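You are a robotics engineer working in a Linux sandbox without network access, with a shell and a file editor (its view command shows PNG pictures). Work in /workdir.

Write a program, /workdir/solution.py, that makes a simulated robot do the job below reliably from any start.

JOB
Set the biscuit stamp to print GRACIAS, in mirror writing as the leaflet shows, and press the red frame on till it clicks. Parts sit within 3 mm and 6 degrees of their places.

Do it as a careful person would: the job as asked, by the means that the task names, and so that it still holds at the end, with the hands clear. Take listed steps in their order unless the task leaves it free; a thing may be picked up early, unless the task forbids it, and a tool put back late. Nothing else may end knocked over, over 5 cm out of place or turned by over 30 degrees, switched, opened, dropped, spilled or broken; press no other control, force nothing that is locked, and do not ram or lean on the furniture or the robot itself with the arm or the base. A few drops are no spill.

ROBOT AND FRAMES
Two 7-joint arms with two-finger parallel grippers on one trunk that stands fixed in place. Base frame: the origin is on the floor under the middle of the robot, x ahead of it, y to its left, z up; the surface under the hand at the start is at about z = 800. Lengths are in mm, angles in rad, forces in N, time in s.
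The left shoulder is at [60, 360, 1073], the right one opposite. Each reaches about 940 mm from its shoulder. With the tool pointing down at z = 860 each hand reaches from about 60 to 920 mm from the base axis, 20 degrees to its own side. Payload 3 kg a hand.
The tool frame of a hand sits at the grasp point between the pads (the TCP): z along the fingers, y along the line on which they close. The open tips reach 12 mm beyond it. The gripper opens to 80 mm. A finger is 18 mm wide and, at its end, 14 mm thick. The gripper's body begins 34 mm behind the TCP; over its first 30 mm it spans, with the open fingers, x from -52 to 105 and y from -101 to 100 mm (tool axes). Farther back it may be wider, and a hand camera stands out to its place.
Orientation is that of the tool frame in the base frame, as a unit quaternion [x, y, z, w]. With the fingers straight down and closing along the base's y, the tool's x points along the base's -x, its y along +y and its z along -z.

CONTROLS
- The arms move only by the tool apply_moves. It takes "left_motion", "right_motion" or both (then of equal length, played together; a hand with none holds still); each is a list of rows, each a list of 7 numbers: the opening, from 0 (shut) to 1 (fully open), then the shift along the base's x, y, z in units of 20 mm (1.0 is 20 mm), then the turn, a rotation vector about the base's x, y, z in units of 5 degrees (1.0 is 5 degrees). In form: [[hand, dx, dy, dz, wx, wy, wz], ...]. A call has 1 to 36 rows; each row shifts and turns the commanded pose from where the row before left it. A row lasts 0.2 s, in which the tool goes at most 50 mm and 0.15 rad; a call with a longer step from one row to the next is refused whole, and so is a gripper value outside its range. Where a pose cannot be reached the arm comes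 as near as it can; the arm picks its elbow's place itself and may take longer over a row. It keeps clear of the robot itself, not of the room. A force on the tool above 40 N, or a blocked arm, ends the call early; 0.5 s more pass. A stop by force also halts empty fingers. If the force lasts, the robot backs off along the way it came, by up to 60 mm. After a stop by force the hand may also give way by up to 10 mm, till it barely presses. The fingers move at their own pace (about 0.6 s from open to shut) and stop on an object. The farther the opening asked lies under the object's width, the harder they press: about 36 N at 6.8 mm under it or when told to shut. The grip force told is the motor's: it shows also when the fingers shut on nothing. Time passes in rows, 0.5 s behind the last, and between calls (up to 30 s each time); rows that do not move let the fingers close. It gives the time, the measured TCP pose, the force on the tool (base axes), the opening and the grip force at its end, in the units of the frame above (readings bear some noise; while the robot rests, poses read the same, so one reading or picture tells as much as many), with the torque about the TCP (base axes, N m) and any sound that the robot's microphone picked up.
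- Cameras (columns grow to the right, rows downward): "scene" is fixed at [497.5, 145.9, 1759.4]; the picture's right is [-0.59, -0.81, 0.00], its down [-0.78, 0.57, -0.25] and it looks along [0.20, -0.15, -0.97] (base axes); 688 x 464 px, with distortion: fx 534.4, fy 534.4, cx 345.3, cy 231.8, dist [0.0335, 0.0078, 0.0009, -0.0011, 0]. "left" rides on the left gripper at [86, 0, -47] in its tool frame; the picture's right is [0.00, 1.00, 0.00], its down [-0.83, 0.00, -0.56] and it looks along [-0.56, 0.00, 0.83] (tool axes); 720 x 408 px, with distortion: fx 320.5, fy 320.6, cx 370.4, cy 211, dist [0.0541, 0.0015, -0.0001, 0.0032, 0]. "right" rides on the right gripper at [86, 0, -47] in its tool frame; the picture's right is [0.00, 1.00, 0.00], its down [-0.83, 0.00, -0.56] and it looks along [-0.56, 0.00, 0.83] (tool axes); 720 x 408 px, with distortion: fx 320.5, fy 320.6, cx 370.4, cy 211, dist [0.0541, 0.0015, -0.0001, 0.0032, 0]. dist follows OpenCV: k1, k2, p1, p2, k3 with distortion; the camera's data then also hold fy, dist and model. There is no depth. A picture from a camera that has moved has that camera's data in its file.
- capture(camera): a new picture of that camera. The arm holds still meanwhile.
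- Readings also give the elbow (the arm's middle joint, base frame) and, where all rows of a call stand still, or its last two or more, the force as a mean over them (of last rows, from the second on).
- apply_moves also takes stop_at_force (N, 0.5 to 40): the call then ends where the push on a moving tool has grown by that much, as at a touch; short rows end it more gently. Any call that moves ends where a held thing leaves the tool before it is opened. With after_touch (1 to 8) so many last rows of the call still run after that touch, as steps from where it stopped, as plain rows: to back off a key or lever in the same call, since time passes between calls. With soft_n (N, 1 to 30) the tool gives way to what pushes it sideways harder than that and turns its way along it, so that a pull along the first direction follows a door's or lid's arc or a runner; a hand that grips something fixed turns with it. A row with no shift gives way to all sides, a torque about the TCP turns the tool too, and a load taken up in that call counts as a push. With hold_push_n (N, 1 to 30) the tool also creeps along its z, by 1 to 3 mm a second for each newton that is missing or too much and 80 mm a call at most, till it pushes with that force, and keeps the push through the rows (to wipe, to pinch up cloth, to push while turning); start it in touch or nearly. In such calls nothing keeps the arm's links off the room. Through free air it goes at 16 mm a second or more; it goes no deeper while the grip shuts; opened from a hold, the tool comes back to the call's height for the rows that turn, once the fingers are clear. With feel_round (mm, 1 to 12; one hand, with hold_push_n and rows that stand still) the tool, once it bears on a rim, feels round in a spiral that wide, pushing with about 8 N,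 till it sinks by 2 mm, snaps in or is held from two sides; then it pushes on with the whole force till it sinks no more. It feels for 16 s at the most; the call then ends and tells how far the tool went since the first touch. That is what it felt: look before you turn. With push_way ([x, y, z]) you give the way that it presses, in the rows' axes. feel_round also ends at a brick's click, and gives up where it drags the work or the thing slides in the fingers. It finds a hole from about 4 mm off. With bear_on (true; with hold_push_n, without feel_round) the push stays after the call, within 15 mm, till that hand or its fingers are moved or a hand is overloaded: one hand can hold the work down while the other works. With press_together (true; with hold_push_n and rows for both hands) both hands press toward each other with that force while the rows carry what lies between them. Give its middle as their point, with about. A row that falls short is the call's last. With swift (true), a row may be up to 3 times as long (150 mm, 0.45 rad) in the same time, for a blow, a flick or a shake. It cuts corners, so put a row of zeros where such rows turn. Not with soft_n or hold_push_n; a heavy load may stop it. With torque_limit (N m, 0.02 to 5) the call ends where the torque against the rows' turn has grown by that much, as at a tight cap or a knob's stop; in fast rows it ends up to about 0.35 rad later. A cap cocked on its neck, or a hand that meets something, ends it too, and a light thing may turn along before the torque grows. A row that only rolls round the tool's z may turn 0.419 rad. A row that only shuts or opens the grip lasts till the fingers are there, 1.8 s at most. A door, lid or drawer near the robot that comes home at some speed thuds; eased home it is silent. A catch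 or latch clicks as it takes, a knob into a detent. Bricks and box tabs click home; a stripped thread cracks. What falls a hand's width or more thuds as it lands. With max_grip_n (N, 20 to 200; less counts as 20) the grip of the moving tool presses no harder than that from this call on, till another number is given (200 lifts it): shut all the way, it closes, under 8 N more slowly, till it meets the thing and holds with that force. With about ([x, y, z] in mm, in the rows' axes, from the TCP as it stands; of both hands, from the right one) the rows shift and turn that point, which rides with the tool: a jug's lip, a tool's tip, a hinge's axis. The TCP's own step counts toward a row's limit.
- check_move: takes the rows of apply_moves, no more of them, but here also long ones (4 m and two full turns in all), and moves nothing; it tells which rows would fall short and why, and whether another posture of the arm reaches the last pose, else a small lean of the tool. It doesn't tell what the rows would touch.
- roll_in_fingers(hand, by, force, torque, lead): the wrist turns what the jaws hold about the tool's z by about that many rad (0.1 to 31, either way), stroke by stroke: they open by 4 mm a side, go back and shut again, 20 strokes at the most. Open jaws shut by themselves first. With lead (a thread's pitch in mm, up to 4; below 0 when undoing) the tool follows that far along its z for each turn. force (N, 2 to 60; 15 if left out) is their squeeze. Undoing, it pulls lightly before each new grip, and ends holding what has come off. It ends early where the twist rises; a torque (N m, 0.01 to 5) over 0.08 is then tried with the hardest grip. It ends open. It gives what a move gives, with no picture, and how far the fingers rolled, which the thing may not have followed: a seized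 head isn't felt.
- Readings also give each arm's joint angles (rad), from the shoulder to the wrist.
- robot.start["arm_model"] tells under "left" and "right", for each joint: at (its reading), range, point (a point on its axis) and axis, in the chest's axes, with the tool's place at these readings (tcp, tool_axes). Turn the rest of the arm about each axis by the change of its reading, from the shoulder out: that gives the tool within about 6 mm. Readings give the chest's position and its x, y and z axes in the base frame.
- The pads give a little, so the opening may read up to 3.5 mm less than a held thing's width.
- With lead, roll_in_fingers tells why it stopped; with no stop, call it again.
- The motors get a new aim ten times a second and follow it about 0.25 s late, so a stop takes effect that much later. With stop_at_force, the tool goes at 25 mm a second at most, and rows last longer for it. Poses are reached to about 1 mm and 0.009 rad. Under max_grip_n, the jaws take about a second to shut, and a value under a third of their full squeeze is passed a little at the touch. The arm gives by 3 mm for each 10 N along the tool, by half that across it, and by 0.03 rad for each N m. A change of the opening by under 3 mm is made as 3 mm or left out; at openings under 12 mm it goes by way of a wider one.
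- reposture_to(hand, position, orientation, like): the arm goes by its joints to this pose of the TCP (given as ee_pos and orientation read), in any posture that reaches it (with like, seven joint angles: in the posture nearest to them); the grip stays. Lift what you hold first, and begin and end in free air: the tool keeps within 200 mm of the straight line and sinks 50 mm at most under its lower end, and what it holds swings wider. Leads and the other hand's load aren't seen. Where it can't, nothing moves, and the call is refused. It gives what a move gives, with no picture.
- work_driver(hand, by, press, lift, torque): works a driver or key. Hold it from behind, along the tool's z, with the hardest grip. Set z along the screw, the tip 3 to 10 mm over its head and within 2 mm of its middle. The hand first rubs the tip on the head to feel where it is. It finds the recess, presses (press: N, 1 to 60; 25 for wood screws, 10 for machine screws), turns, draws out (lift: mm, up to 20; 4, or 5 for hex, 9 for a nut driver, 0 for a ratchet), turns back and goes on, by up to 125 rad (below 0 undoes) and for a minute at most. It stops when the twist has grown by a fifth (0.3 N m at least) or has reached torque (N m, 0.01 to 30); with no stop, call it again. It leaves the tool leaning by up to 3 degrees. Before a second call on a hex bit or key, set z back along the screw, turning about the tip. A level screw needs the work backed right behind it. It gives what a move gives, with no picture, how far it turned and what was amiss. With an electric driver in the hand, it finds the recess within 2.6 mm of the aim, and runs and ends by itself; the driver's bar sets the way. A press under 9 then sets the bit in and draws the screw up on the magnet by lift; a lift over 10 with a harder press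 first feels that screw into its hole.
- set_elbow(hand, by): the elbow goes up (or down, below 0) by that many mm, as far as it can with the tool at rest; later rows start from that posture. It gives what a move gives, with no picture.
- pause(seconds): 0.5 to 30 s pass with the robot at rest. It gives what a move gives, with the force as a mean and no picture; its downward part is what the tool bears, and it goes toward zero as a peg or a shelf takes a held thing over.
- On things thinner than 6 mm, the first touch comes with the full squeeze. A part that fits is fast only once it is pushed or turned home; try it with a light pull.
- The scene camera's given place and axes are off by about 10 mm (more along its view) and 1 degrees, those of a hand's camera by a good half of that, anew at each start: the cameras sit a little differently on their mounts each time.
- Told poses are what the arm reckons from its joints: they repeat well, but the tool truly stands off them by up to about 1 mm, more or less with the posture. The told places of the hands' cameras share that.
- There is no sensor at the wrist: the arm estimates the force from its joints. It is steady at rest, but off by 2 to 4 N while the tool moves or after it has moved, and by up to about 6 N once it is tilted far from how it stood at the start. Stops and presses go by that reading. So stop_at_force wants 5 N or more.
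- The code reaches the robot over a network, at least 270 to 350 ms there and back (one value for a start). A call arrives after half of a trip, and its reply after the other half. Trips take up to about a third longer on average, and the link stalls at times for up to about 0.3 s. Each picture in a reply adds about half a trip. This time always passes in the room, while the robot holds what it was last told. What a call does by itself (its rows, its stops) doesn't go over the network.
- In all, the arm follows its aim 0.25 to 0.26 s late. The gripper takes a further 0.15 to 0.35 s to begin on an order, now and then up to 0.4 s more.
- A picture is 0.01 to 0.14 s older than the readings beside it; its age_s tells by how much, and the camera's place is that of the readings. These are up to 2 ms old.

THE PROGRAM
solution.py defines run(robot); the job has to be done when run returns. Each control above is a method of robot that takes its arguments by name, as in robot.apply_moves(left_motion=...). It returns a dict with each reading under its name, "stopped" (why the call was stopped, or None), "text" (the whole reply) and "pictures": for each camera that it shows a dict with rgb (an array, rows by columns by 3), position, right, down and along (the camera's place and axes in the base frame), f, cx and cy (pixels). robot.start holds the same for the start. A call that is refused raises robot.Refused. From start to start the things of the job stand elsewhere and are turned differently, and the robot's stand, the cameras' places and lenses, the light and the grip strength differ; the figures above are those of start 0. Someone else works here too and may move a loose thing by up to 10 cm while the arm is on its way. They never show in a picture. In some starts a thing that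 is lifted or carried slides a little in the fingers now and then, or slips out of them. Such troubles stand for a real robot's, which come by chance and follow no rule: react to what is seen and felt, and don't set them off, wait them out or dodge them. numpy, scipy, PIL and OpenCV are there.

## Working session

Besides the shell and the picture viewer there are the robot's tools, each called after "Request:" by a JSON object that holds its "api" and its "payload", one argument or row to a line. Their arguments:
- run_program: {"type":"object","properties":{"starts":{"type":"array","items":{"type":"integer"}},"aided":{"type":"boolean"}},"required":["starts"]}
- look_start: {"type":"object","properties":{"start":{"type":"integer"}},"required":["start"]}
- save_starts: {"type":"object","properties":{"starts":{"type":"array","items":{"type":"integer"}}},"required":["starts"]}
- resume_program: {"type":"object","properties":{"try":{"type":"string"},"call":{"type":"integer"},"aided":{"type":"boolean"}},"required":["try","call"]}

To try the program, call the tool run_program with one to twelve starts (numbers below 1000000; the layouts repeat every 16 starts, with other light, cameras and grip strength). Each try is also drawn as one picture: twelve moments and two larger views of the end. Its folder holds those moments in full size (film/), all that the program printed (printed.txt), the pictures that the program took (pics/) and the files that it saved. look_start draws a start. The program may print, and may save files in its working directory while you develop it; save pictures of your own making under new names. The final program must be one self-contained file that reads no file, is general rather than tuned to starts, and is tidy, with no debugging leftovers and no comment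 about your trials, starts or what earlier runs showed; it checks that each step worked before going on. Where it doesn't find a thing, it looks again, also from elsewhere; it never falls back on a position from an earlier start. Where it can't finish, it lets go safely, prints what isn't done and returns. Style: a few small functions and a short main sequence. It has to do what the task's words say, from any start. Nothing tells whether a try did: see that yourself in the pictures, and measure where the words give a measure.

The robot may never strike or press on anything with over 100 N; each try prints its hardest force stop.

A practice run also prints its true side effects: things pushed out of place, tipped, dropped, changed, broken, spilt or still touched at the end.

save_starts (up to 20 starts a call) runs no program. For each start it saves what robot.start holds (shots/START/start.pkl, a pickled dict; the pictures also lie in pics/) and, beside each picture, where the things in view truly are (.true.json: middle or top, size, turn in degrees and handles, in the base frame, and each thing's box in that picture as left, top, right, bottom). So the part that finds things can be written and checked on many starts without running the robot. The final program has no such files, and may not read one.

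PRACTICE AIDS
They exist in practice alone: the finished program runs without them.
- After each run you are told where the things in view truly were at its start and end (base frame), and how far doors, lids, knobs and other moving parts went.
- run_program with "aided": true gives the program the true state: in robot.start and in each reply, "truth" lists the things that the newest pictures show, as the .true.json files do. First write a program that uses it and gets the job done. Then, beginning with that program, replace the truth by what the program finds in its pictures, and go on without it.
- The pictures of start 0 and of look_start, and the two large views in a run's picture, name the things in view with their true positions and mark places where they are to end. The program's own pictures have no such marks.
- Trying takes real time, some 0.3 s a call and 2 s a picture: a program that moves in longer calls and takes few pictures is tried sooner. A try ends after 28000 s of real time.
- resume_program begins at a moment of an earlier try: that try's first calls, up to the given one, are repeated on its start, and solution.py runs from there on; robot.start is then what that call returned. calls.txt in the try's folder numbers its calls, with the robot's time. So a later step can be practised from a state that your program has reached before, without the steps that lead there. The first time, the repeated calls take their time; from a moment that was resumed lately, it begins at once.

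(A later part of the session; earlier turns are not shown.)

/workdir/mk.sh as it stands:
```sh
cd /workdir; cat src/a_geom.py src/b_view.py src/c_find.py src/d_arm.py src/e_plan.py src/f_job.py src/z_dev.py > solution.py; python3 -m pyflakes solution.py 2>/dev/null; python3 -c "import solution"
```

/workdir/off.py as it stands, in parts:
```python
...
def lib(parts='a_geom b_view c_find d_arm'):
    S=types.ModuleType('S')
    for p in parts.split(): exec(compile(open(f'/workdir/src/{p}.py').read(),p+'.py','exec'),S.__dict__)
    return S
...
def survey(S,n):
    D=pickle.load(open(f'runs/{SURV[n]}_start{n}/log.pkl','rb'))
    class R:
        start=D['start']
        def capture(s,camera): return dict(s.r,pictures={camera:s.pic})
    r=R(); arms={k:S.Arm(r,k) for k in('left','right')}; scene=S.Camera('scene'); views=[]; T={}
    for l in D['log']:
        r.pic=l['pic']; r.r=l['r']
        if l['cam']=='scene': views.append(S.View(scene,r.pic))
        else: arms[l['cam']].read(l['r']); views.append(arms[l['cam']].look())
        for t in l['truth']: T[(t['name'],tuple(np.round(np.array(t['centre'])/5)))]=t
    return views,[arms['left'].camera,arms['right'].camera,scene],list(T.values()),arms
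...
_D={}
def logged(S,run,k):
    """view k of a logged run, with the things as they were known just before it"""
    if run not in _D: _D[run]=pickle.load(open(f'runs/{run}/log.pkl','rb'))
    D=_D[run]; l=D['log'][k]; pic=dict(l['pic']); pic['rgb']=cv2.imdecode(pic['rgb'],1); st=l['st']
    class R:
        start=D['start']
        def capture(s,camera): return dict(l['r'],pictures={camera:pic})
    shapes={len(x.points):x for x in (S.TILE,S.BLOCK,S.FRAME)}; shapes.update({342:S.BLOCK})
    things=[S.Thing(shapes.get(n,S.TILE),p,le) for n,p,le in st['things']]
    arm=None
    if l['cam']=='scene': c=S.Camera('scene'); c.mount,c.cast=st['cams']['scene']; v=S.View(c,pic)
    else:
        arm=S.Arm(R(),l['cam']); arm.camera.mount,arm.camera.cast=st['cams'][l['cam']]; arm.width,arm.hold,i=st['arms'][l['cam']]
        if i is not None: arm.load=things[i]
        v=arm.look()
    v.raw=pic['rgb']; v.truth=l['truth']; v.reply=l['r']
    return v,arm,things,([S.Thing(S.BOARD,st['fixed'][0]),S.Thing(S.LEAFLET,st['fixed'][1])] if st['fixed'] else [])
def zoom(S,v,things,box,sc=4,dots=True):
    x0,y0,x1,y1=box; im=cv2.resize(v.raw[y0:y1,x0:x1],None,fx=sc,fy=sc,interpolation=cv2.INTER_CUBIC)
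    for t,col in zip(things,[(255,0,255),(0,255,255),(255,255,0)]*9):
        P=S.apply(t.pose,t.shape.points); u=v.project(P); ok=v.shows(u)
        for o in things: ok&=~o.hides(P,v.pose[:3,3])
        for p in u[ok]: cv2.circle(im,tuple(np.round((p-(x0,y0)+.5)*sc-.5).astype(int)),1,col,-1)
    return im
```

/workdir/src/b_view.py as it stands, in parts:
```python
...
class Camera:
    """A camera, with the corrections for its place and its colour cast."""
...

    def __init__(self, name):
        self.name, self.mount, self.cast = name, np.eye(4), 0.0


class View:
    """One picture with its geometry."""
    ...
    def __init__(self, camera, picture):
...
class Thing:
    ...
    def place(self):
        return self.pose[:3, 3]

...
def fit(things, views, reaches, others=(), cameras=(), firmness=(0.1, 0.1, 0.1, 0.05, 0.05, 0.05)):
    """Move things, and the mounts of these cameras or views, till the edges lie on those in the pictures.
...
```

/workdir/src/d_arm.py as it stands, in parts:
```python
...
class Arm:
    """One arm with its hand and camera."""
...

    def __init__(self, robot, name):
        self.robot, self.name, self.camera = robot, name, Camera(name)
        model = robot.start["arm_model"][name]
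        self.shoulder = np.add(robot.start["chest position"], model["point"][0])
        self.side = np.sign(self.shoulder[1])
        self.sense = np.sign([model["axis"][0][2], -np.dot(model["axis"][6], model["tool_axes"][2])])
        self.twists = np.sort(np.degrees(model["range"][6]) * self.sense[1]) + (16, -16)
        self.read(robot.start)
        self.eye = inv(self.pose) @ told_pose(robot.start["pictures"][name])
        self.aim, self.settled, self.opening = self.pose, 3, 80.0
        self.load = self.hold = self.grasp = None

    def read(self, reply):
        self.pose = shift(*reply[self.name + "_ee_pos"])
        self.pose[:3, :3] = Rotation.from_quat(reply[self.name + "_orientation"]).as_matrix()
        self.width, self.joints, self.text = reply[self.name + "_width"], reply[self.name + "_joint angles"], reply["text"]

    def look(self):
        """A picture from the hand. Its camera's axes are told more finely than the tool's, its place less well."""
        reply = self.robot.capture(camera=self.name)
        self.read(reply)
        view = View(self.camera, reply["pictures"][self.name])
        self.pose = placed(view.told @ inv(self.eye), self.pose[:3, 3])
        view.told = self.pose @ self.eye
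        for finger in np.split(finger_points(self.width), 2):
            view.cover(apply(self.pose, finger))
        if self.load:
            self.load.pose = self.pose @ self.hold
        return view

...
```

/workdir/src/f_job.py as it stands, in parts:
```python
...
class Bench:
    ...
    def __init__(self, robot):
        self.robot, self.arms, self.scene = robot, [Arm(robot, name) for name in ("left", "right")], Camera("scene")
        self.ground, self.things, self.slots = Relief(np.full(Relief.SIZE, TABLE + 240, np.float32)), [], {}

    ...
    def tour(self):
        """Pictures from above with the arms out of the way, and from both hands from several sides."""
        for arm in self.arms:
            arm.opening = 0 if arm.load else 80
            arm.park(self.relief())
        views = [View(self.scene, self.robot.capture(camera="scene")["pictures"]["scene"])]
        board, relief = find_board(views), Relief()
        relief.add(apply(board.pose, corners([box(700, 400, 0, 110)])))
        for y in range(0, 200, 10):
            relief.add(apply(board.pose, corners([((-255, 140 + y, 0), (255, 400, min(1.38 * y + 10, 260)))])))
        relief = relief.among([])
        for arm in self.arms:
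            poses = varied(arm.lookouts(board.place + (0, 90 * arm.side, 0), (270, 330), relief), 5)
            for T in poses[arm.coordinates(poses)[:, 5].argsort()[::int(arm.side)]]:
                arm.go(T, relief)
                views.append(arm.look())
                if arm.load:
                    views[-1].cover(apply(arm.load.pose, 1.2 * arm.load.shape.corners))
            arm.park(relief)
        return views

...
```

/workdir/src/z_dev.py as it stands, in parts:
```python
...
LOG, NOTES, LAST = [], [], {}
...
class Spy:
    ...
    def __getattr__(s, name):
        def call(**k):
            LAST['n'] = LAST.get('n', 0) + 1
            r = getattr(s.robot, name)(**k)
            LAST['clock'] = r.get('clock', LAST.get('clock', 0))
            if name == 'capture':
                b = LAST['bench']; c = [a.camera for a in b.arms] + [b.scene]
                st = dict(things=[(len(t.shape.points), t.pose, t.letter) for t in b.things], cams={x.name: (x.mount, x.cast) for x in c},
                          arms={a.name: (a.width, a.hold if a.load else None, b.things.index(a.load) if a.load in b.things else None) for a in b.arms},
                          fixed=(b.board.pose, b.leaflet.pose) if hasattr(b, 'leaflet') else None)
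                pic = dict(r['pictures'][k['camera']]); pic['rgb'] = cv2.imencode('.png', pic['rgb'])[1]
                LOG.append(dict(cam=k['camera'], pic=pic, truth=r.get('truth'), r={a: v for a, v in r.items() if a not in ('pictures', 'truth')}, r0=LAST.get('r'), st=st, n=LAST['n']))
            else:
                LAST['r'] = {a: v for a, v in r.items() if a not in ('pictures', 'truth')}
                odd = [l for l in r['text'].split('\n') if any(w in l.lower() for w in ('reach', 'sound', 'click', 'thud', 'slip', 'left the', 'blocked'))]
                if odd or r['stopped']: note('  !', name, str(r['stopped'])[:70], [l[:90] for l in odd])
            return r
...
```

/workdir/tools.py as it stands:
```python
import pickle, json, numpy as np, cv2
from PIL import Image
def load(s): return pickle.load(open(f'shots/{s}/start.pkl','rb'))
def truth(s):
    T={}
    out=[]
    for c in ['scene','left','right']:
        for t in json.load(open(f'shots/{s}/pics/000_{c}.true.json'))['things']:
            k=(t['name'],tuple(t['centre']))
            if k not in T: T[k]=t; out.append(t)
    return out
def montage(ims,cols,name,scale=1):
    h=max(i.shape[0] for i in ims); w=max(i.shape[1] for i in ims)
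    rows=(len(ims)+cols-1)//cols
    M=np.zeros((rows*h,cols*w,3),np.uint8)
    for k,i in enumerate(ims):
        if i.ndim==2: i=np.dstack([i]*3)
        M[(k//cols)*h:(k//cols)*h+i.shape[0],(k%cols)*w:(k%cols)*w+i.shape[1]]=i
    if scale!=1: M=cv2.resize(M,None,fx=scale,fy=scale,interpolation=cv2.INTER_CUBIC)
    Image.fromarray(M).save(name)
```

```bash
cd /workdir && cat > t7.py <<'E'
from off import *
S=lib('a_geom b_view c_find d_arm e_plan')
for run,ks in (('013_start0',range(13,25)),('013_start1',range(20,32))):
    A=[];B=[]
    for k in ks:
        v,arm,things,fx=logged(S,run,k)
        if v.reply['stopped']: continue
        l=_=__import__('off')._D[run]['log'][k]
        bl=things[0]
        for _ in range(2): q=S.fit([bl],[v],(8,6,4,3,2,2),things[1:]+fx,firmness=(0.1,0.1,8,8,8,0.05))
        d=np.array(l['pic']['position'])-v.told[:3,3]
        A.append(bl.place.copy()); B.append(bl.place+d)
        print(k,'%.2f'%q,bl.place,bl.place+d)
    print('sd reply',np.std(A,0),'sd told',np.std(B,0))
E
python3 t7.py
```

```text
13 0.78 [765.96 -16.29 850.71] [767.54 -18.16 850.63]
15 0.78 [766.02 -15.66 850.8 ] [767.65 -17.36 850.51]
17 0.79 [766.16 -15.78 850.92] [767.59 -17.83 850.67]
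19 0.76 [766.04 -16.06 850.86] [767.41 -18.11 850.52]
21 0.76 [766.21 -15.97 850.6 ] [767.48 -17.51 850.67]
23 0.76 [766.32 -16.02 850.96] [767.74 -17.76 850.57]
sd reply [0.12 0.2  0.13] sd told [0.11 0.29 0.07]
20 0.82 [528.53  70.24 850.65] [530.68  70.14 851.05]
22 0.81 [528.8   70.25 850.75] [530.79  70.22 850.85]
24 0.83 [528.75  70.35 850.89] [530.68  70.08 851.01]
26 0.84 [528.53  70.65 851.04] [530.74  70.06 850.8 ]
28 0.85 [528.82  70.33 850.92] [530.75  70.12 850.94]
30 0.83 [528.75  70.44 850.97] [530.61  70.11 850.95]
sd reply [0.12 0.14 0.13] sd told [0.06 0.05 0.09]
```

```bash
cd /workdir && python3 - <<'E'
p='src/d_arm.py'; s=open(p).read()
s=s.replace('''        reply = self.robot.capture(camera=self.name)
        self.read(reply)
        view = View(self.camera, reply["pictures"][self.name])
''','''        view = self.camera.look()
''')
s=s.replace("Camera(name)","Camera(robot, name)")
open(p,'w').write(s)
p='src/b_view.py'; s=open(p).read()
s=s.replace('''    def __init__(self, name):
        self.name, self.mount, self.cast = name, np.eye(4), 0.0
''','''    def __init__(self, robot, name):
        self.robot, self.name, self.mount, self.cast = robot, name, np.eye(4), 0.0

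    def look(self):
        return View(self, self.robot.capture(camera=self.name)["pictures"][self.name])
''')
open(p,'w').write(s)
p='src/f_job.py'; s=open(p).read()
s=s.replace('''self.robot, self.arms, self.scene = robot, [Arm(robot, name) for name in ("left", "right")], Camera("scene")''','''self.arms, self.scene = [Arm(robot, name) for name in ("left", "right")], Camera(robot, "scene")''')
s=s.replace('''views = [View(self.scene, self.robot.capture(camera="scene")["pictures"]["scene"])]''',"views = [self.scene.look()]")
open(p,'w').write(s)
p='src/z_dev.py'; s=open(p).read()
s=s.replace("r={a: v for a, v in r.items() if a not in ('pictures', 'truth')}, r0=LAST.get('r'), st=st,","r=LAST.get('r'), st=st,")
open(p,'w').write(s)
p='off.py'; s=open(p).read()
s=s.replace("scene=S.Camera('scene')","scene=S.Camera(r,'scene')").replace("c=S.Camera('scene')","c=S.Camera(R(),'scene')")
s=s.replace("arm.width,arm.hold,i=st","arm.read(l['r']); arm.width,arm.hold,i=st")
open(p,'w').write(s)
E
sh mk.sh
```

```text
(no output)
```

Request:
{"api": "run_program", "payload": {
  "starts": [0,1],
  "aided": true
}}

```text
start 0: the program ran to its end; ended at 376 s after 160 calls; force stops 0; side effects: none; picture: runs/015_start0/film.png
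truly, at the start (base frame, mm): stamp block middle [766.0, -18.0, 831.0], turned -89.0 degrees; letter g tile middle [681.0, -268.0, 812.0], turned -39.0 degrees; letter r tile middle [674.0, 102.0, 824.0], turned 56.0 degrees; letter a tile middle [700.0, -296.0, 812.0], turned -95.0 degrees; letter c tile middle [811.0, 113.0, 824.0], turned -89.0 degrees; letter i tile middle [792.0, -190.0, 824.0], turned -89.0 degrees; letter a tile middle [592.0, 28.0, 824.0], turned 69.0 degrees; letter s tile middle [648.0, -125.0, 824.0], turned -7.0 degrees; stamp frame middle [533.0, 171.0, 816.0], turned 37.0 degrees; letter u tile middle [678.0, 171.0, 824.0], turned -87.0 degrees; wooden biscuit press middle [615.0, 455.0, 843.0], turned 90.0 degrees; letter p tile middle [689.0, -209.0, 824.0], turned 93.0 degrees; letter e tile middle [764.0, 117.0, 824.0], turned -91.0 degrees; dough ball middle [747.0, -305.0, 820.0]; dough ball middle [753.0, -382.0, 820.0]; white thread middle [664.0, -408.0, 801.0]
truly, at the end (base frame, mm): stamp block middle [766.0, -18.0, 831.0], turned -89.0 degrees; letter g tile middle [768.0, -84.0, 854.0], turned -89.0 degrees; letter r tile middle [767.0, -63.0, 854.0], turned -89.0 degrees; letter a tile middle [700.0, -296.0, 812.0], turned -95.0 degrees; letter c tile middle [650.0, -20.0, 821.0], turned -135.0 degrees; letter i tile middle [792.0, -190.0, 824.0], turned -89.0 degrees; letter a tile middle [767.0, -41.0, 854.0], turned -89.0 degrees; letter s tile middle [648.0, -125.0, 824.0], turned -7.0 degrees; stamp frame middle [533.0, 171.0, 816.0], turned 37.0 degrees; wooden biscuit press middle [615.0, 455.0, 843.0], turned 90.0 degrees; dough ball middle [734.0, -515.0, 818.0]; white thread middle [664.0, -408.0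, 801.0]; dough ball middle [778.0, -465.0, 819.0]; dough ball middle [753.0, -382.0, 820.0]; dough ball middle [799.0, -540.0, 820.0]; dough ball middle [774.0, -629.0, 819.0]
it slipped out of the fingers
it slipped out of the fingers

start 1: the program ran to its end; ended at 535 s after 273 calls; force stops 0; side effects: ls frame is still touched; picture: runs/015_start1/film.png
truly, at the start (base frame, mm): stamp block middle [530.0, 70.0, 831.0], turned 90.0 degrees; letter g tile middle [596.0, 144.0, 824.0], turned -72.0 degrees; letter r tile middle [455.0, 25.0, 824.0], turned 174.0 degrees; letter a tile middle [456.0, 241.0, 824.0], turned -69.0 degrees; letter c tile middle [659.0, -109.0, 824.0], turned 139.0 degrees; letter i tile middle [630.0, 330.0, 812.0], turned 10.0 degrees; letter a tile middle [662.0, 17.0, 824.0], turned 103.0 degrees; letter s tile middle [478.0, 307.0, 812.0], turned -177.0 degrees; stamp frame middle [768.0, 139.0, 818.0], turned 131.0 degrees; letter p tile middle [610.0, 260.0, 824.0], turned -88.0 degrees; letter u tile middle [615.0, -120.0, 824.0], turned 93.0 degrees; dough ball middle [553.0, 355.0, 820.0]; letter e tile middle [530.0, -65.0, 824.0], turned 89.0 degrees; dough ball middle [547.0, 433.0, 820.0]; dough ball middle [478.0, 443.0, 817.0]; white thread middle [636.0, 458.0, 801.0]
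truly, at the end (base frame, mm): stamp block middle [530.0, 69.0, 831.0], turned 90.0 degrees; letter g tile middle [530.0, 134.0, 854.0], turned 90.0 degrees; letter r tile middle [530.0, 112.0, 854.0], turned 90.0 degrees; letter a tile middle [530.0, 24.0, 854.0], turned 90.0 degrees; letter c tile middle [530.0, 68.0, 854.0], turned 90.0 degrees; letter i tile middle [530.0, 47.0, 854.0], turned -90.0 degrees; letter a tile middle [530.0, 90.0, 854.0], turned 90.0 degrees; letter s tile middle [530.0, 3.0, 854.0], turned 90.0 degrees; stamp frame middle [620.0, 480.0, 1120.0], turned 90.0 degrees; wooden biscuit press middle [685.0, -405.0, 843.0], turned -90.0 degrees; dough ball middle [547.0, 433.0, 820.0]; dough ball middle [566.0, 565.0, 818.0]; dough ball middle [522.0, 515.0, 819.0]; dough ball middle [553.0, 355.0, 820.0]; dough ball middle [478.0, 443.0, 817.0]; dough ball middle [501.0, 591.0, 820.0]
it does not go in
a thing is not where it was
```

```bash
cd /workdir && cat runs/015_start1/notes.txt | grep -v near | cut -c1-150
```

```text
27/10 71s survey 0.91 0.80 0.85 ?UCEARGAPSI ()
27/10 71s plan G left (22 34 0.00 True) 10.44 10.03 True
30/11 105s track G 0.78 [0.0 -0.2 -0.2 -0.1 0.0 -0.4]
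32/11 109s at True [-0.1 -0.2 0.3 0.0 -0.1 0.2]
33/11 111s width 21.10 22
36/12 119s track G 0.73 [-0.0 0.4 -0.3 -0.4 -0.5 0.1]
36/12 119s track 342 0.90 [-0.2 0.4 0.5 0.0 0.0 0.1]
38/13 121s track G 0.74 [-0.0 0.1 -0.1 -0.1 -0.1 -0.0]
38/13 121s track 342 0.85 [0.2 0.2 -0.2 -0.0 -0.0 -0.0]
41/13 126s   ! apply_moves stopped in row 5 (left hand): the force on the tool changed by as much ()
41/13 126s MATE 0 False [-0.0 0.2 9.0 -0.3 0.1 0.2]
44/15 127s track G 0.72 [0.0 -0.0 0.0 0.0 0.1 -0.0]
44/15 127s track 342 0.88 [-0.1 0.1 0.3 0.0 -0.0 -0.0]
47/15 132s   ! apply_moves stopped in row 3 (left hand): the force on the tool changed by as much ()
47/15 132s MATE 1 False [-0.3 0.0 9.0 -0.1 0.1 -0.3]
50/17 134s track G 0.72 [-0.0 0.0 -0.0 -0.0 -0.0 0.0]
50/17 134s track 342 0.86 [-0.0 -0.2 0.1 0.0 -0.0 0.0]
53/17 138s   ! apply_moves stopped in row 5 (left hand): the force on the tool changed by as much ()
53/17 138s MATE 2 False [0.5 0.3 8.2 0.3 0.0 0.1]
56/19 140s track G 0.74 [0.0 0.0 -0.0 -0.0 -0.0 0.0]
56/19 140s track 342 0.86 [0.0 -0.1 -0.0 -0.0 -0.0 -0.0]
59/19 145s   ! apply_moves stopped in row 5 (left hand): the force on the tool changed by as much ()
59/19 145s MATE 3 False [0.2 -0.4 9.3 0.1 -0.0 0.1]
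62/21 147s track G 0.74 [-0.0 -0.0 0.0 0.1 0.1 -0.0]
62/21 147s track 342 0.90 [0.1 0.1 -0.1 0.0 -0.0 0.0]
65/21 151s   ! apply_moves stopped in row 3 (left hand): the force on the tool changed by as much ()
65/21 151s MATE 4 False [-0.3 -0.3 9.3 -0.2 0.1 -0.3]
68/23 153s track G 0.73 [0.0 0.0 -0.0 -0.0 -0.1 -0.0]
68/23 153s track 342 0.84 [-0.0 0.3 -0.2 -0.0 -0.0 -0.0]
71/23 158s   ! apply_moves stopped in row 5 (left hand): the force on the tool changed by as much ()
71/23 158s MATE 5 False [0.3 0.4 9.0 -0.2 0.0 -0.4]
72/24 158s TROUBLE it does not go in
100/35 233s survey 0.94 0.80 0.87 UCEARAPSIG ()
100/35 233s plan G left (22 34 0.00 True) 25.88 10.06 True
103/36 260s track G 0.72 [0.0 0.0 0.2 -0.0 0.0 0.0]
103/36 260s track 342 0.92 [0.0 0.5 0.3 -0.0 0.0 0.0]
105/37 262s track G 0.75 [-0.0 -0.0 0.0 -0.1 0.0 0.0]
105/37 262s track 342 0.86 [-0.1 0.0 -0.1 0.0 -0.0 0.0]
108/37 266s   ! apply_moves stopped in row 4 (left hand): the force on the tool changed by as much ()
108/37 266s MATE 0 False [-0.6 0.6 8.6 -0.0 0.1 0.3]
111/39 268s track G 0.75 [-0.0 0.0 0.2 2.3 0.2 0.1]
111/39 268s track 342 0.86 [-0.0 -0.2 0.1 0.0 -0.0 0.0]
114/39 273s   ! apply_moves stopped in row 6 (left hand): the force on the tool changed by as much ()
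114/39 273s MATE 1 False [-0.5 0.6 8.5 -0.2 0.2 -0.1]
117/41 275s track G 0.74 [-0.0 0.1 -0.3 -2.0 -0.0 -0.0]
117/41 275s track 342 0.79 [-0.0 0.3 0.0 0.0 -0.0 0.0]
120/41 281s   ! apply_moves stopped in row 10 (left hand): the force on the tool changed by as muc ()
120/41 281s MATE 2 False [0.6 0.2 0.4 -0.1 0.3 -0.2]
124/43 284s track 342 0.85 [0.0 -0.9 -0.0 0.0 -0.0 -0.1]
124/43 284s track G 0.70 [0.4 0.2 0.6 0.5 -0.2 -0.5]
124/43 284s SEAT 0.15 G
124/43 284s plan R right (22 34 0.00 True) 0.93 0.03 True
128/44 298s track R 0.76 [-0.0 0.2 -0.1 -0.1 0.1 0.3]
130/44 302s at True [1.1 0.0 0.7 -0.1 -0.1 0.1]
131/44 304s width 21.30 22
134/45 309s track R 0.73 [-0.1 0.4 -0.4 -1.5 0.0 -0.5]
134/45 309s track 342 0.77 [-0.0 -3.1 -0.1 0.0 -0.0 -0.1]
136/46 311s track R 0.71 [0.0 -0.3 0.0 -0.5 -0.2 -0.1]
136/46 311s track 342 0.85 [-0.0 2.4 -0.1 -0.0 -0.0 0.0]
139/46 316s   ! apply_moves stopped in row 10 (right hand): the force on the tool changed by as mu ()
139/46 316s MATE 0 False [-0.2 0.5 0.7 -0.0 0.2 0.2]
143/48 320s track 342 0.76 [-0.0 -2.7 0.3 0.0 -0.0 -0.0]
143/48 320s track R 0.61 [-0.5 1.8 -0.6 -1.8 0.3 0.6]
143/48 320s SEAT 0.16 R
143/48 320s plan A right (22 34 0.00 True) 10.05 10.02 True
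146/49 324s track A 0.72 [-0.1 -0.2 -0.1 0.2 0.2 -0.3]
148/49 328s at True [0.8 -0.0 -0.2 -0.0 -0.2 0.2]
149/49 330s width 21.10 22
152/50 333s track A 0.76 [-0.3 0.9 -0.7 -1.0 0.4 0.0]
152/50 333s track 342 0.91 [-0.2 2.4 -0.5 -0.0 -0.0 0.1]
154/51 335s track A 0.75 [0.0 0.2 -0.3 -0.2 0.1 -0.1]
154/51 335s track 342 0.84 [0.3 -0.0 -0.0 0.0 -0.0 -0.0]
157/51 340s   ! apply_moves stopped in row 6 (right hand): the force on the tool changed by as muc ()
157/51 340s MATE 0 False [0.5 0.7 8.3 0.0 -0.0 -0.1]
160/53 342s track A 0.76 [0.1 0.0 -0.1 -0.1 -0.1 -0.3]
160/53 342s track 342 0.85 [0.0 -0.1 -0.2 0.0 -0.0 -0.0]
163/53 348s MATE 1 True [0.1 0.4 0.4 -0.1 -0.1 0.1]
167/55 351s track 342 0.75 [-0.3 0.0 0.0 0.0 -0.0 0.1]
167/55 351s track A 0.70 [0.3 -0.5 0.7 0.7 0.3 0.6]
167/55 351s SEAT 0.18 A
167/55 351s plan C right (22 34 0.00 True) 19.40 20.00 True
170/56 356s track C 0.62 [-0.6 0.2 -0.2 0.1 0.1 -0.6]
172/56 361s at True [0.1 0.5 0.4 -0.1 -0.0 0.2]
173/56 362s width 21.10 22
176/57 367s track C 0.61 [-0.3 0.7 -0.2 0.3 0.2 0.3]
176/57 367s track 342 0.79 [-0.1 -0.4 0.2 -0.1 -0.0 -0.0]
178/58 369s track C 0.63 [-0.2 0.8 -0.2 0.1 0.3 0.3]
178/58 369s track 342 0.76 [0.3 -0.1 0.1 0.1 0.0 -0.0]
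181/58 374s   ! apply_moves stopped in row 5 (right hand): the force on the tool changed by as muc ()
181/58 374s MATE 0 False [-0.1 -0.1 9.8 -0.3 -0.1 -0.1]
184/60 376s track C 0.59 [0.2 -0.7 0.2 -0.4 -0.5 -0.0]
184/60 376s track 342 0.83 [-0.0 0.5 0.1 0.0 -0.0 0.0]
187/60 381s MATE 1 True [0.2 -0.1 0.9 -0.1 0.2 -0.2]
191/62 385s track 342 0.80 [-0.2 -1.2 -0.1 -0.0 -0.0 -0.1]
191/62 385s track C 0.68 [-0.3 -3.2 3.2 0.0 0.2 -0.2]
191/62 385s SEAT 0.10 C
191/62 385s plan I left (22 34 0.00 True) 9.66 10.02 True
194/63 395s track I 0.78 [0.2 0.1 -0.1 -0.1 -0.1 0.1]
196/63 399s at True [-0.3 0.4 0.0 -0.1 0.1 -0.0]
197/63 400s width 21.10 22
200/64 407s track I 0.75 [0.0 -0.1 -0.3 1.5 0.1 0.2]
200/64 407s track 342 0.81 [-0.1 0.1 -0.1 -0.0 0.0 0.1]
202/65 408s track I 0.70 [0.0 -0.5 -0.3 -0.4 0.1 -0.1]
202/65 408s track 342 0.74 [0.3 0.2 0.4 -0.1 -0.0 -0.0]
205/65 414s MATE 0 True [0.6 -0.3 -0.2 0.1 0.0 -0.3]
209/67 418s track 342 0.85 [0.1 0.8 -0.1 0.0 0.0 -0.0]
209/67 418s track I 0.76 [0.4 0.0 0.3 0.3 -0.3 -0.2]
209/67 418s SEAT 0.18 I
209/67 418s plan A right (18 30 0.00 True) 0.84 0.00 False
212/68 429s track A 0.75 [0.2 -0.6 -0.0 -0.1 -0.0 -0.7]
214/68 433s at True [0.1 -0.6 0.0 0.0 -0.2 0.2]
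215/68 434s width 17.50 18
219/68 446s down True [0.0 -0.2 0.4 -0.1 -0.1 -0.3]
222/69 449s rest 1.03 (A [1.1 0.1 -1.1 0.3 -0.7 1.6])
222/69 449s plan A right (22 34 0.00 True) 10.25 10.06 True
225/70 455s track A 0.79 [-0.7 -0.4 -0.1 0.1 0.2 -0.5]
227/70 459s at True [-0.0 -0.0 0.1 0.2 0.2 0.1]
228/70 461s width 21.10 22
231/71 464s track A 0.76 [-0.2 0.8 -0.6 -1.5 0.1 -0.2]
231/71 464s track 342 0.80 [-0.2 -0.7 -0.2 -0.0 -0.0 -0.1]
233/72 466s track A 0.76 [0.0 -0.3 0.3 -0.1 -0.0 -0.0]
233/72 466s track 342 0.68 [0.2 0.2 -0.3 -0.0 0.0 -0.1]
236/72 472s   ! apply_moves stopped in row 10 (right hand): the force on the tool changed by as mu ()
236/72 472s MATE 0 False [-0.1 0.5 0.8 0.1 -0.2 -0.2]
240/74 475s track 342 0.69 [-0.0 -0.0 0.4 0.0 -0.0 0.1]
240/74 475s track A 0.65 [-0.2 0.4 0.4 0.9 0.5 0.2]
240/74 475s SEAT 0.19 A
240/74 475s plan S left (22 34 0.80 True) 10.66 9.91 True
244/75 486s track S 0.73 [0.4 -0.2 -0.1 -0.1 -0.2 0.7]
246/75 491s at True [-0.4 -0.1 0.2 0.3 -0.0 -0.1]
247/75 492s width 20.80 22
251/76 500s track S 0.71 [-0.3 -0.3 -0.1 0.8 1.0 -0.1]
251/76 500s track 342 0.77 [0.0 0.8 -0.0 0.0 -0.0 0.1]
253/77 502s track S 0.65 [0.0 -0.4 -0.3 0.0 0.0 -0.2]
253/77 502s track 342 0.75 [0.2 -0.3 -0.6 0.0 -0.0 0.0]
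256/77 508s MATE 0 True [0.2 -0.3 1.0 0.1 -0.3 0.2]
260/79 511s track 342 0.76 [-0.2 0.7 0.5 0.0 -0.0 -0.0]
260/79 511s track S 0.72 [0.4 -0.5 -0.2 -0.0 0.2 -0.3]
260/79 511s SEAT 0.18 S
260/79 511s plan None left (44 56 0.36 True) 6.21 0.02 True
263/80 516s track 430 0.76 [-0.3 0.2 -0.8 -0.1 -0.2 -0.1]
265/80 521s at True [0.3 0.3 -0.0 0.1 0.1 0.0]
266/80 523s width 43.30 44
269/81 527s track 430 0.72 [-0.0 2.0 0.8 -0.1 1.8 0.0]
269/81 527s track 342 0.78 [0.1 -1.5 -0.5 0.0 0.0 -0.0]
271/82 529s track 430 0.67 [-0.4 0.0 -0.2 0.2 1.7 -0.1]
271/82 529s track 342 0.22 [-1.4 -2.5 0.3 -0.0 0.0 -1.5]
271/82 529s TROUBLE a thing is not where it was
```

```bash
cd /workdir && cat runs/015_start0/notes.txt | grep -v near | cut -c1-150
```

```text
27/10 72s survey 0.94 0.77 0.89 UECRASIPGA ()
27/10 72s plan G right (22 34 0.00 True) 9.48 9.90 True
30/11 91s track G 0.78 [-0.2 0.4 -0.1 0.0 0.2 1.6]
32/11 95s at True [0.1 -0.1 0.0 0.1 -0.1 -0.0]
33/11 97s width 20.90 22
36/12 102s track G 0.52 [-0.2 -1.7 -0.2 -0.0 -1.1 -0.1]
36/12 102s track 342 0.80 [-0.4 0.4 -0.1 0.0 -0.0 0.0]
38/13 104s track G 0.60 [-0.2 -0.3 0.1 -0.1 -0.1 0.2]
38/13 104s track 342 0.83 [0.3 -0.3 -0.3 0.2 0.0 0.0]
41/13 109s   ! apply_moves stopped in row 5 (right hand): the force on the tool changed by as muc ()
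41/13 109s MATE 0 False [0.8 -0.8 12.0 0.0 0.2 0.1]
44/15 111s track G 0.55 [0.2 0.8 -0.6 -0.3 -0.3 0.0]
44/15 111s track 342 0.81 [0.0 0.7 0.3 0.1 0.0 0.1]
47/15 116s   ! apply_moves stopped in row 4 (right hand): the force on the tool changed by as muc ()
47/15 116s MATE 1 False [0.3 0.4 11.6 0.0 -0.4 -0.0]
50/17 117s track G 0.69 [0.2 1.1 -1.0 -1.6 0.1 0.1]
50/17 117s track 342 0.88 [-0.0 -0.2 -0.0 0.0 0.0 0.0]
53/17 124s MATE 2 True [0.4 -0.3 1.6 -0.2 -0.1 -0.1]
57/19 127s track 342 0.89 [-0.1 -0.1 -0.1 -0.0 0.0 -0.0]
57/19 127s track G 0.72 [0.4 0.6 0.6 0.1 0.1 0.3]
57/19 127s SEAT 0.11 G
57/19 127s plan R left (22 34 0.00 True) 29.92 29.84 True
60/20 135s track R 0.84 [0.4 0.2 -0.1 -0.1 0.0 -0.3]
62/20 140s at True [0.6 -0.7 0.3 -0.1 0.1 0.2]
63/20 141s width 20.50 22
67/21 152s track R 0.72 [-0.1 0.3 -0.1 0.2 0.2 -0.8]
67/21 152s track 342 0.85 [0.5 -0.4 1.3 -0.0 0.0 0.1]
69/22 154s track R 0.74 [-0.2 0.1 -0.1 -0.5 0.7 0.1]
69/22 154s track 342 0.77 [-0.4 0.2 -0.5 -0.0 0.0 -0.1]
72/22 160s MATE 0 True [0.3 0.1 0.3 -0.2 0.1 -0.3]
76/24 164s track 342 0.78 [0.2 -0.2 0.1 -0.0 0.0 -0.1]
76/24 164s track R 0.78 [-0.0 0.4 -0.8 0.2 0.0 -0.5]
76/24 164s SEAT 0.19 R
76/24 164s plan A right (22 34 0.00 True) 20.26 20.15 True
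79/25 176s track A 0.76 [0.5 0.7 -0.1 0.1 0.0 0.6]
81/25 181s at True [-0.2 0.1 -0.7 -0.0 -0.3 -0.0]
82/25 182s width 20.90 22
84/25 187s   ! apply_moves stopped in row 13 (right hand): the held thing left the tool; the comm (stopped in row 13 (right hand): the held thing left
86/26 191s TROUBLE it slipped out of the fingers
114/37 266s survey 0.84 0.80 0.89 GRUECASIPA (0 1)
114/37 266s plan A right (22 34 0.00 True) 10.56 9.91 True
118/38 288s track A 0.75 [-0.2 -0.3 -0.1 -0.1 0.1 0.4]
120/38 292s at True [0.2 -0.1 -0.3 -0.1 -0.4 -0.0]
121/38 294s width 20.90 22
124/39 300s track A 0.71 [-0.1 -0.1 0.3 -0.8 -0.4 0.1]
124/39 300s track 342 0.84 [-0.4 -0.4 0.6 0.1 0.0 -0.0]
126/40 302s track A 0.58 [-0.0 0.6 -0.1 0.2 -0.2 0.2]
126/40 302s track 342 0.78 [-0.2 0.2 -1.1 0.1 0.0 0.0]
129/40 308s MATE 0 True [0.7 0.2 1.8 -0.0 -0.2 0.2]
133/42 312s track 342 0.90 [0.1 -0.5 1.0 0.0 0.0 -0.0]
133/42 312s track A 0.71 [0.5 0.8 0.3 -0.1 -0.3 0.6]
133/42 312s SEAT 0.16 A
133/42 312s plan C left (22 34 0.80 True) 10.27 10.00 False
137/43 326s track C 0.78 [-0.4 0.2 -0.1 0.0 0.2 0.3]
139/43 331s at True [-0.2 0.2 0.2 0.1 0.1 0.2]
140/43 332s width 20.90 22
144/43 342s down True [0.1 0.1 0.4 0.3 0.0 -0.3]
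147/44 345s rest 0.98 (C [0.7 0.3 -1.1 -0.6 -0.5 -0.2])
147/44 345s plan C right (22 34 0.00 True) 10.56 10.19 True
150/45 355s track C 0.73 [0.4 -0.1 -0.0 -0.1 -0.1 0.2]
152/45 360s at True [-0.0 0.1 0.5 -0.1 -0.2 -0.1]
153/45 361s width 21.30 22
155/45 366s   ! apply_moves stopped in row 12 (right hand): the held thing left the tool; the comm (stopped in row 12 (right hand): the held thing lef
158/46 370s TROUBLE it slipped out of the fingers
```

View /workdir/runs/015_start1/film.png

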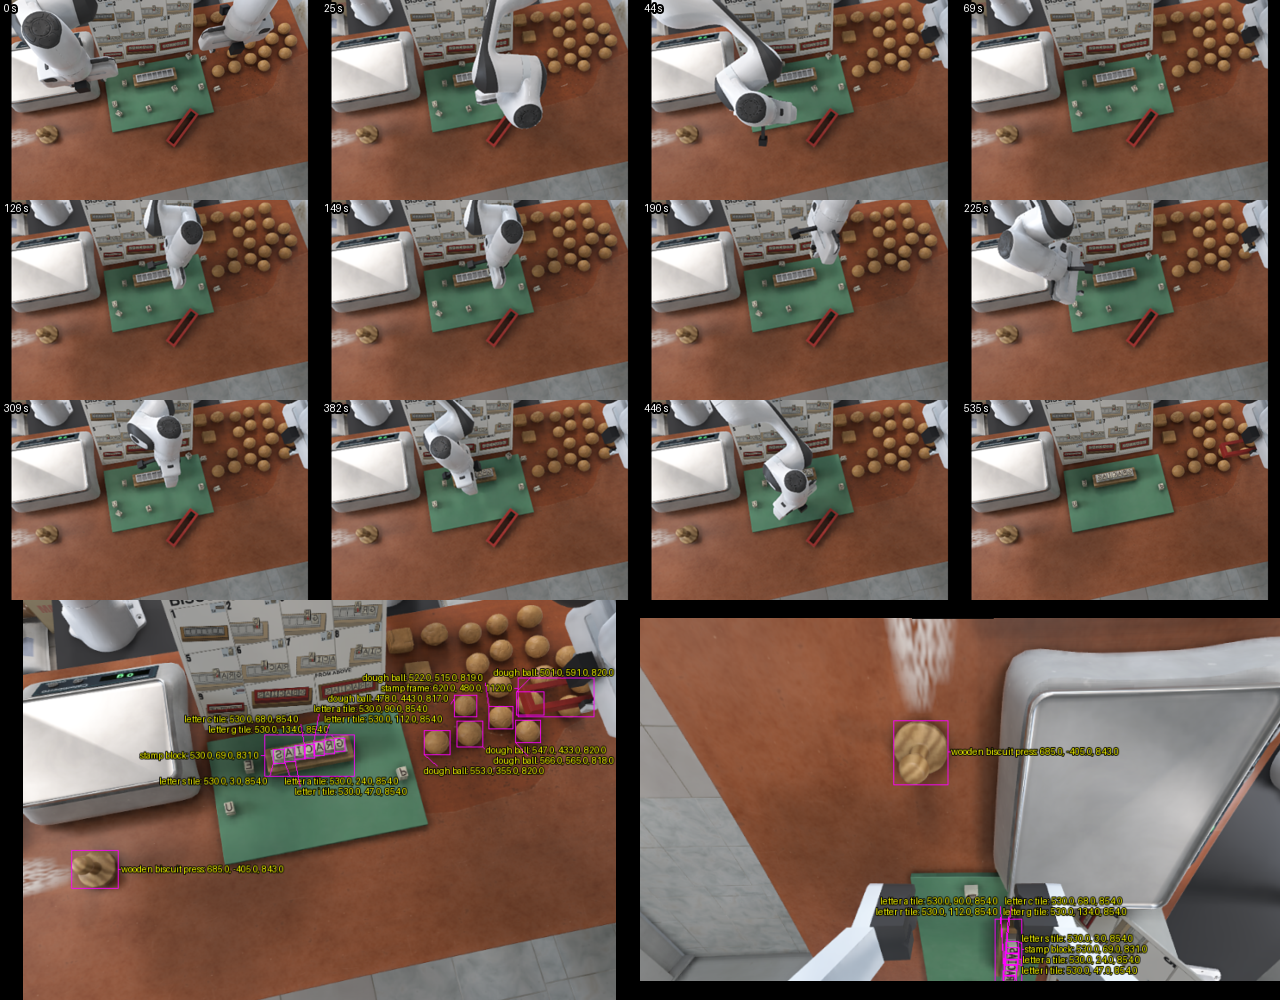

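```bash
cd /workdir && rm -f v/a.png && cat > t7.py <<'E'
from off import *
S=lib('a_geom b_view c_find d_arm e_plan')
ims=[]
for k in (80,81,82):
    v,arm,things,fx=logged(S,'015_start1',k)
    ims.append(zoom(S,v,[things[0],things[1]],(0,0,720,408),2) if k>80 else v.raw)
cv2.imwrite('v/a.png',np.concatenate(ims[1:])[...,::-1])
E
python3 t7.py; grep -n "left the tool" -A3 runs/015_start0/notes.txt | head; python3 - <<'E'
import pickle
D=pickle.load(open('/workdir/runs/015_start0/log.pkl','rb'))
print(D['log'][26]['r']['text'][:900])
for k in (25,26,37,45,46):
    print(k,[(t['name'][7],t['centre'],t['tilt']) for t in D['log'][k]['truth'] if t['name'][:8] in('letter a','letter c')], D['log'][k]['r']['right_ee_pos'])
E
```

```text
50:84/25 187s   ! apply_moves stopped in row 13 (right hand): the held thing left the tool; the comm (stopped in row 13 (right hand): the held thing left the tool; the commanded pose is now th)
51-86/26 191s TROUBLE it slipped out of the fingers
52-114/37 266s survey 0.84 0.80 0.89 GRUECASIPA (0 1)
53-114/37 266s plan A right (22 34 0.00 True) 10.56 9.91 True
--
78:155/45 366s   ! apply_moves stopped in row 12 (right hand): the held thing left the tool; the comm (stopped in row 12 (right hand): the held thing left the tool; the commanded pose is now th)
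79-158/46 370s TROUBLE it slipped out of the fingers
clock: 191.0
left_ee_pos: [620.2, 479.9, 1129.8]
left_orientation: [0.707, 0.707, -0.002, 0.001]
left_force: [-1.1, 1.0, 1.4]
left_moment: [-0.13, -0.12, -0.26]
left_width: 33.8
left_grip_force: 0.0
left_joint angles: [-0.262, 0.04, 0.051, 1.864, 0.002, 1.239, -1.782]
left_elbow: [153.1, 380.8, 1385.0]
right_ee_pos: [767.1, -46.4, 914.7]
right_orientation: [0.691, 0.702, 0.121, -0.126]
right_force: [-1.7, 2.7, 0.7]
right_moment: [-0.41, -0.27, 0.0]
right_width: 0.0
right_grip_force: 28.1
right_joint angles: [0.525, 0.852, -0.253, 1.244, 0.618, 1.028, 1.606]
right_elbow: [322.2, -232.0, 1220.9]
right joints allow a turn about the tool's z of: [0.524, -5.76]
chest position: [0.2, 0.1, 1072.9]
chest axes: [[1.0, 0.0, -0.0001], [0.0, 1.0, 0.0], [0.0001, 0.0, 1.0]]
25 [('a', [700.0, -296.0, 812.0], 0), ('c', [811.0, 113.0, 824.0], 0), ('a', [592.0, 28.0, 824.0], 0)] [594.5, 32.5, 885.4]
26 [('a', [700.0, -296.0, 812.0], 0), ('c', [811.0, 113.0, 824.0], 0), ('a', [677.0, 0.0, 824.0], 0)] [767.1, -46.4, 914.7]
37 [('a', [700.0, -296.0, 812.0], 0), ('c', [811.0, 113.0, 824.0], 0), ('a', [677.0, 0.0, 824.0], 0)] [704.1, -151.8, 995.5]
45 [('a', [700.0, -296.0, 812.0], 0), ('c', [625.0, 61.0, 824.0], 0), ('a', [767.0, -41.0, 854.0], 0)] [623.6, 62.0, 883.3]
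46 [('a', [700.0, -296.0, 812.0], 0), ('c', [650.0, -20.0, 821.0], 90), ('a', [767.0, -41.0, 854.0], 0)] [766.6, -20.8, 914.8]
```

View /workdir/v/a.png

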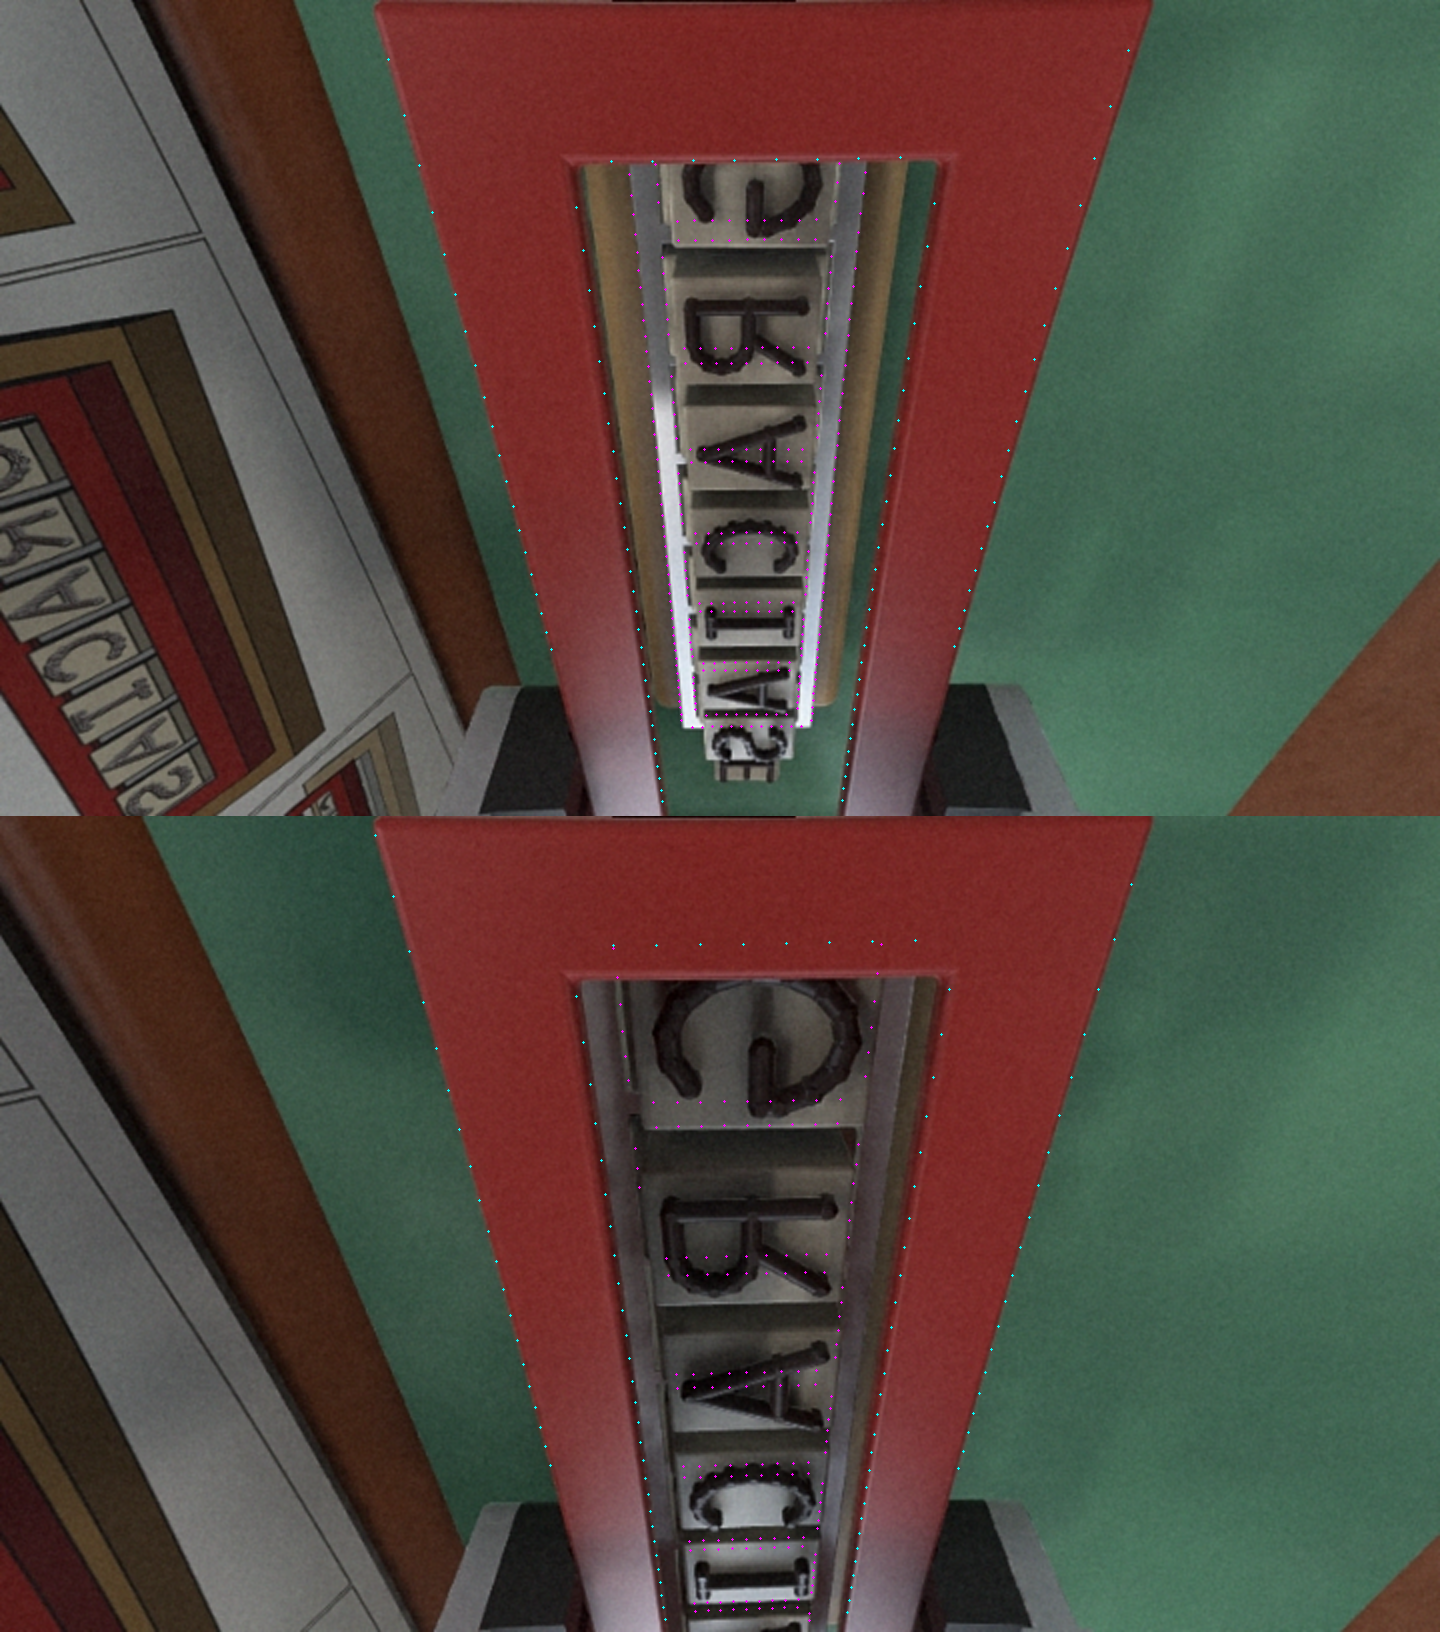

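```bash
cd /workdir && rm -f v/a.png && cat > t7.py <<'E'
from off import *
S=lib('a_geom b_view c_find d_arm e_plan')
v,arm,things,fx=logged(S,'015_start1',81)
fr=arm.load
a=zoom(S,v,[fr],(180,0,340,120),6); b=zoom(S,v,[fr],(420,0,580,120),6)
v2,arm2,th2,fx=logged(S,'015_start1',80)
c=zoom(S,v2,[t for t in th2 if t.shape is S.FRAME],(40,0,680,408),3)
cv2.imwrite('v/a.png',cv2.resize(np.concatenate([np.concatenate([a,b],1),c]),None,fx=.75,fy=.75,interpolation=cv2.INTER_AREA)[...,::-1])
print(arm.hold)
E
python3 t7.py
```

```text
[[ 1.   -0.   -0.    0.03]
 [-0.   -1.    0.   -0.  ]
 [-0.    0.   -1.   21.19]
 [ 0.    0.    0.    1.  ]]
```

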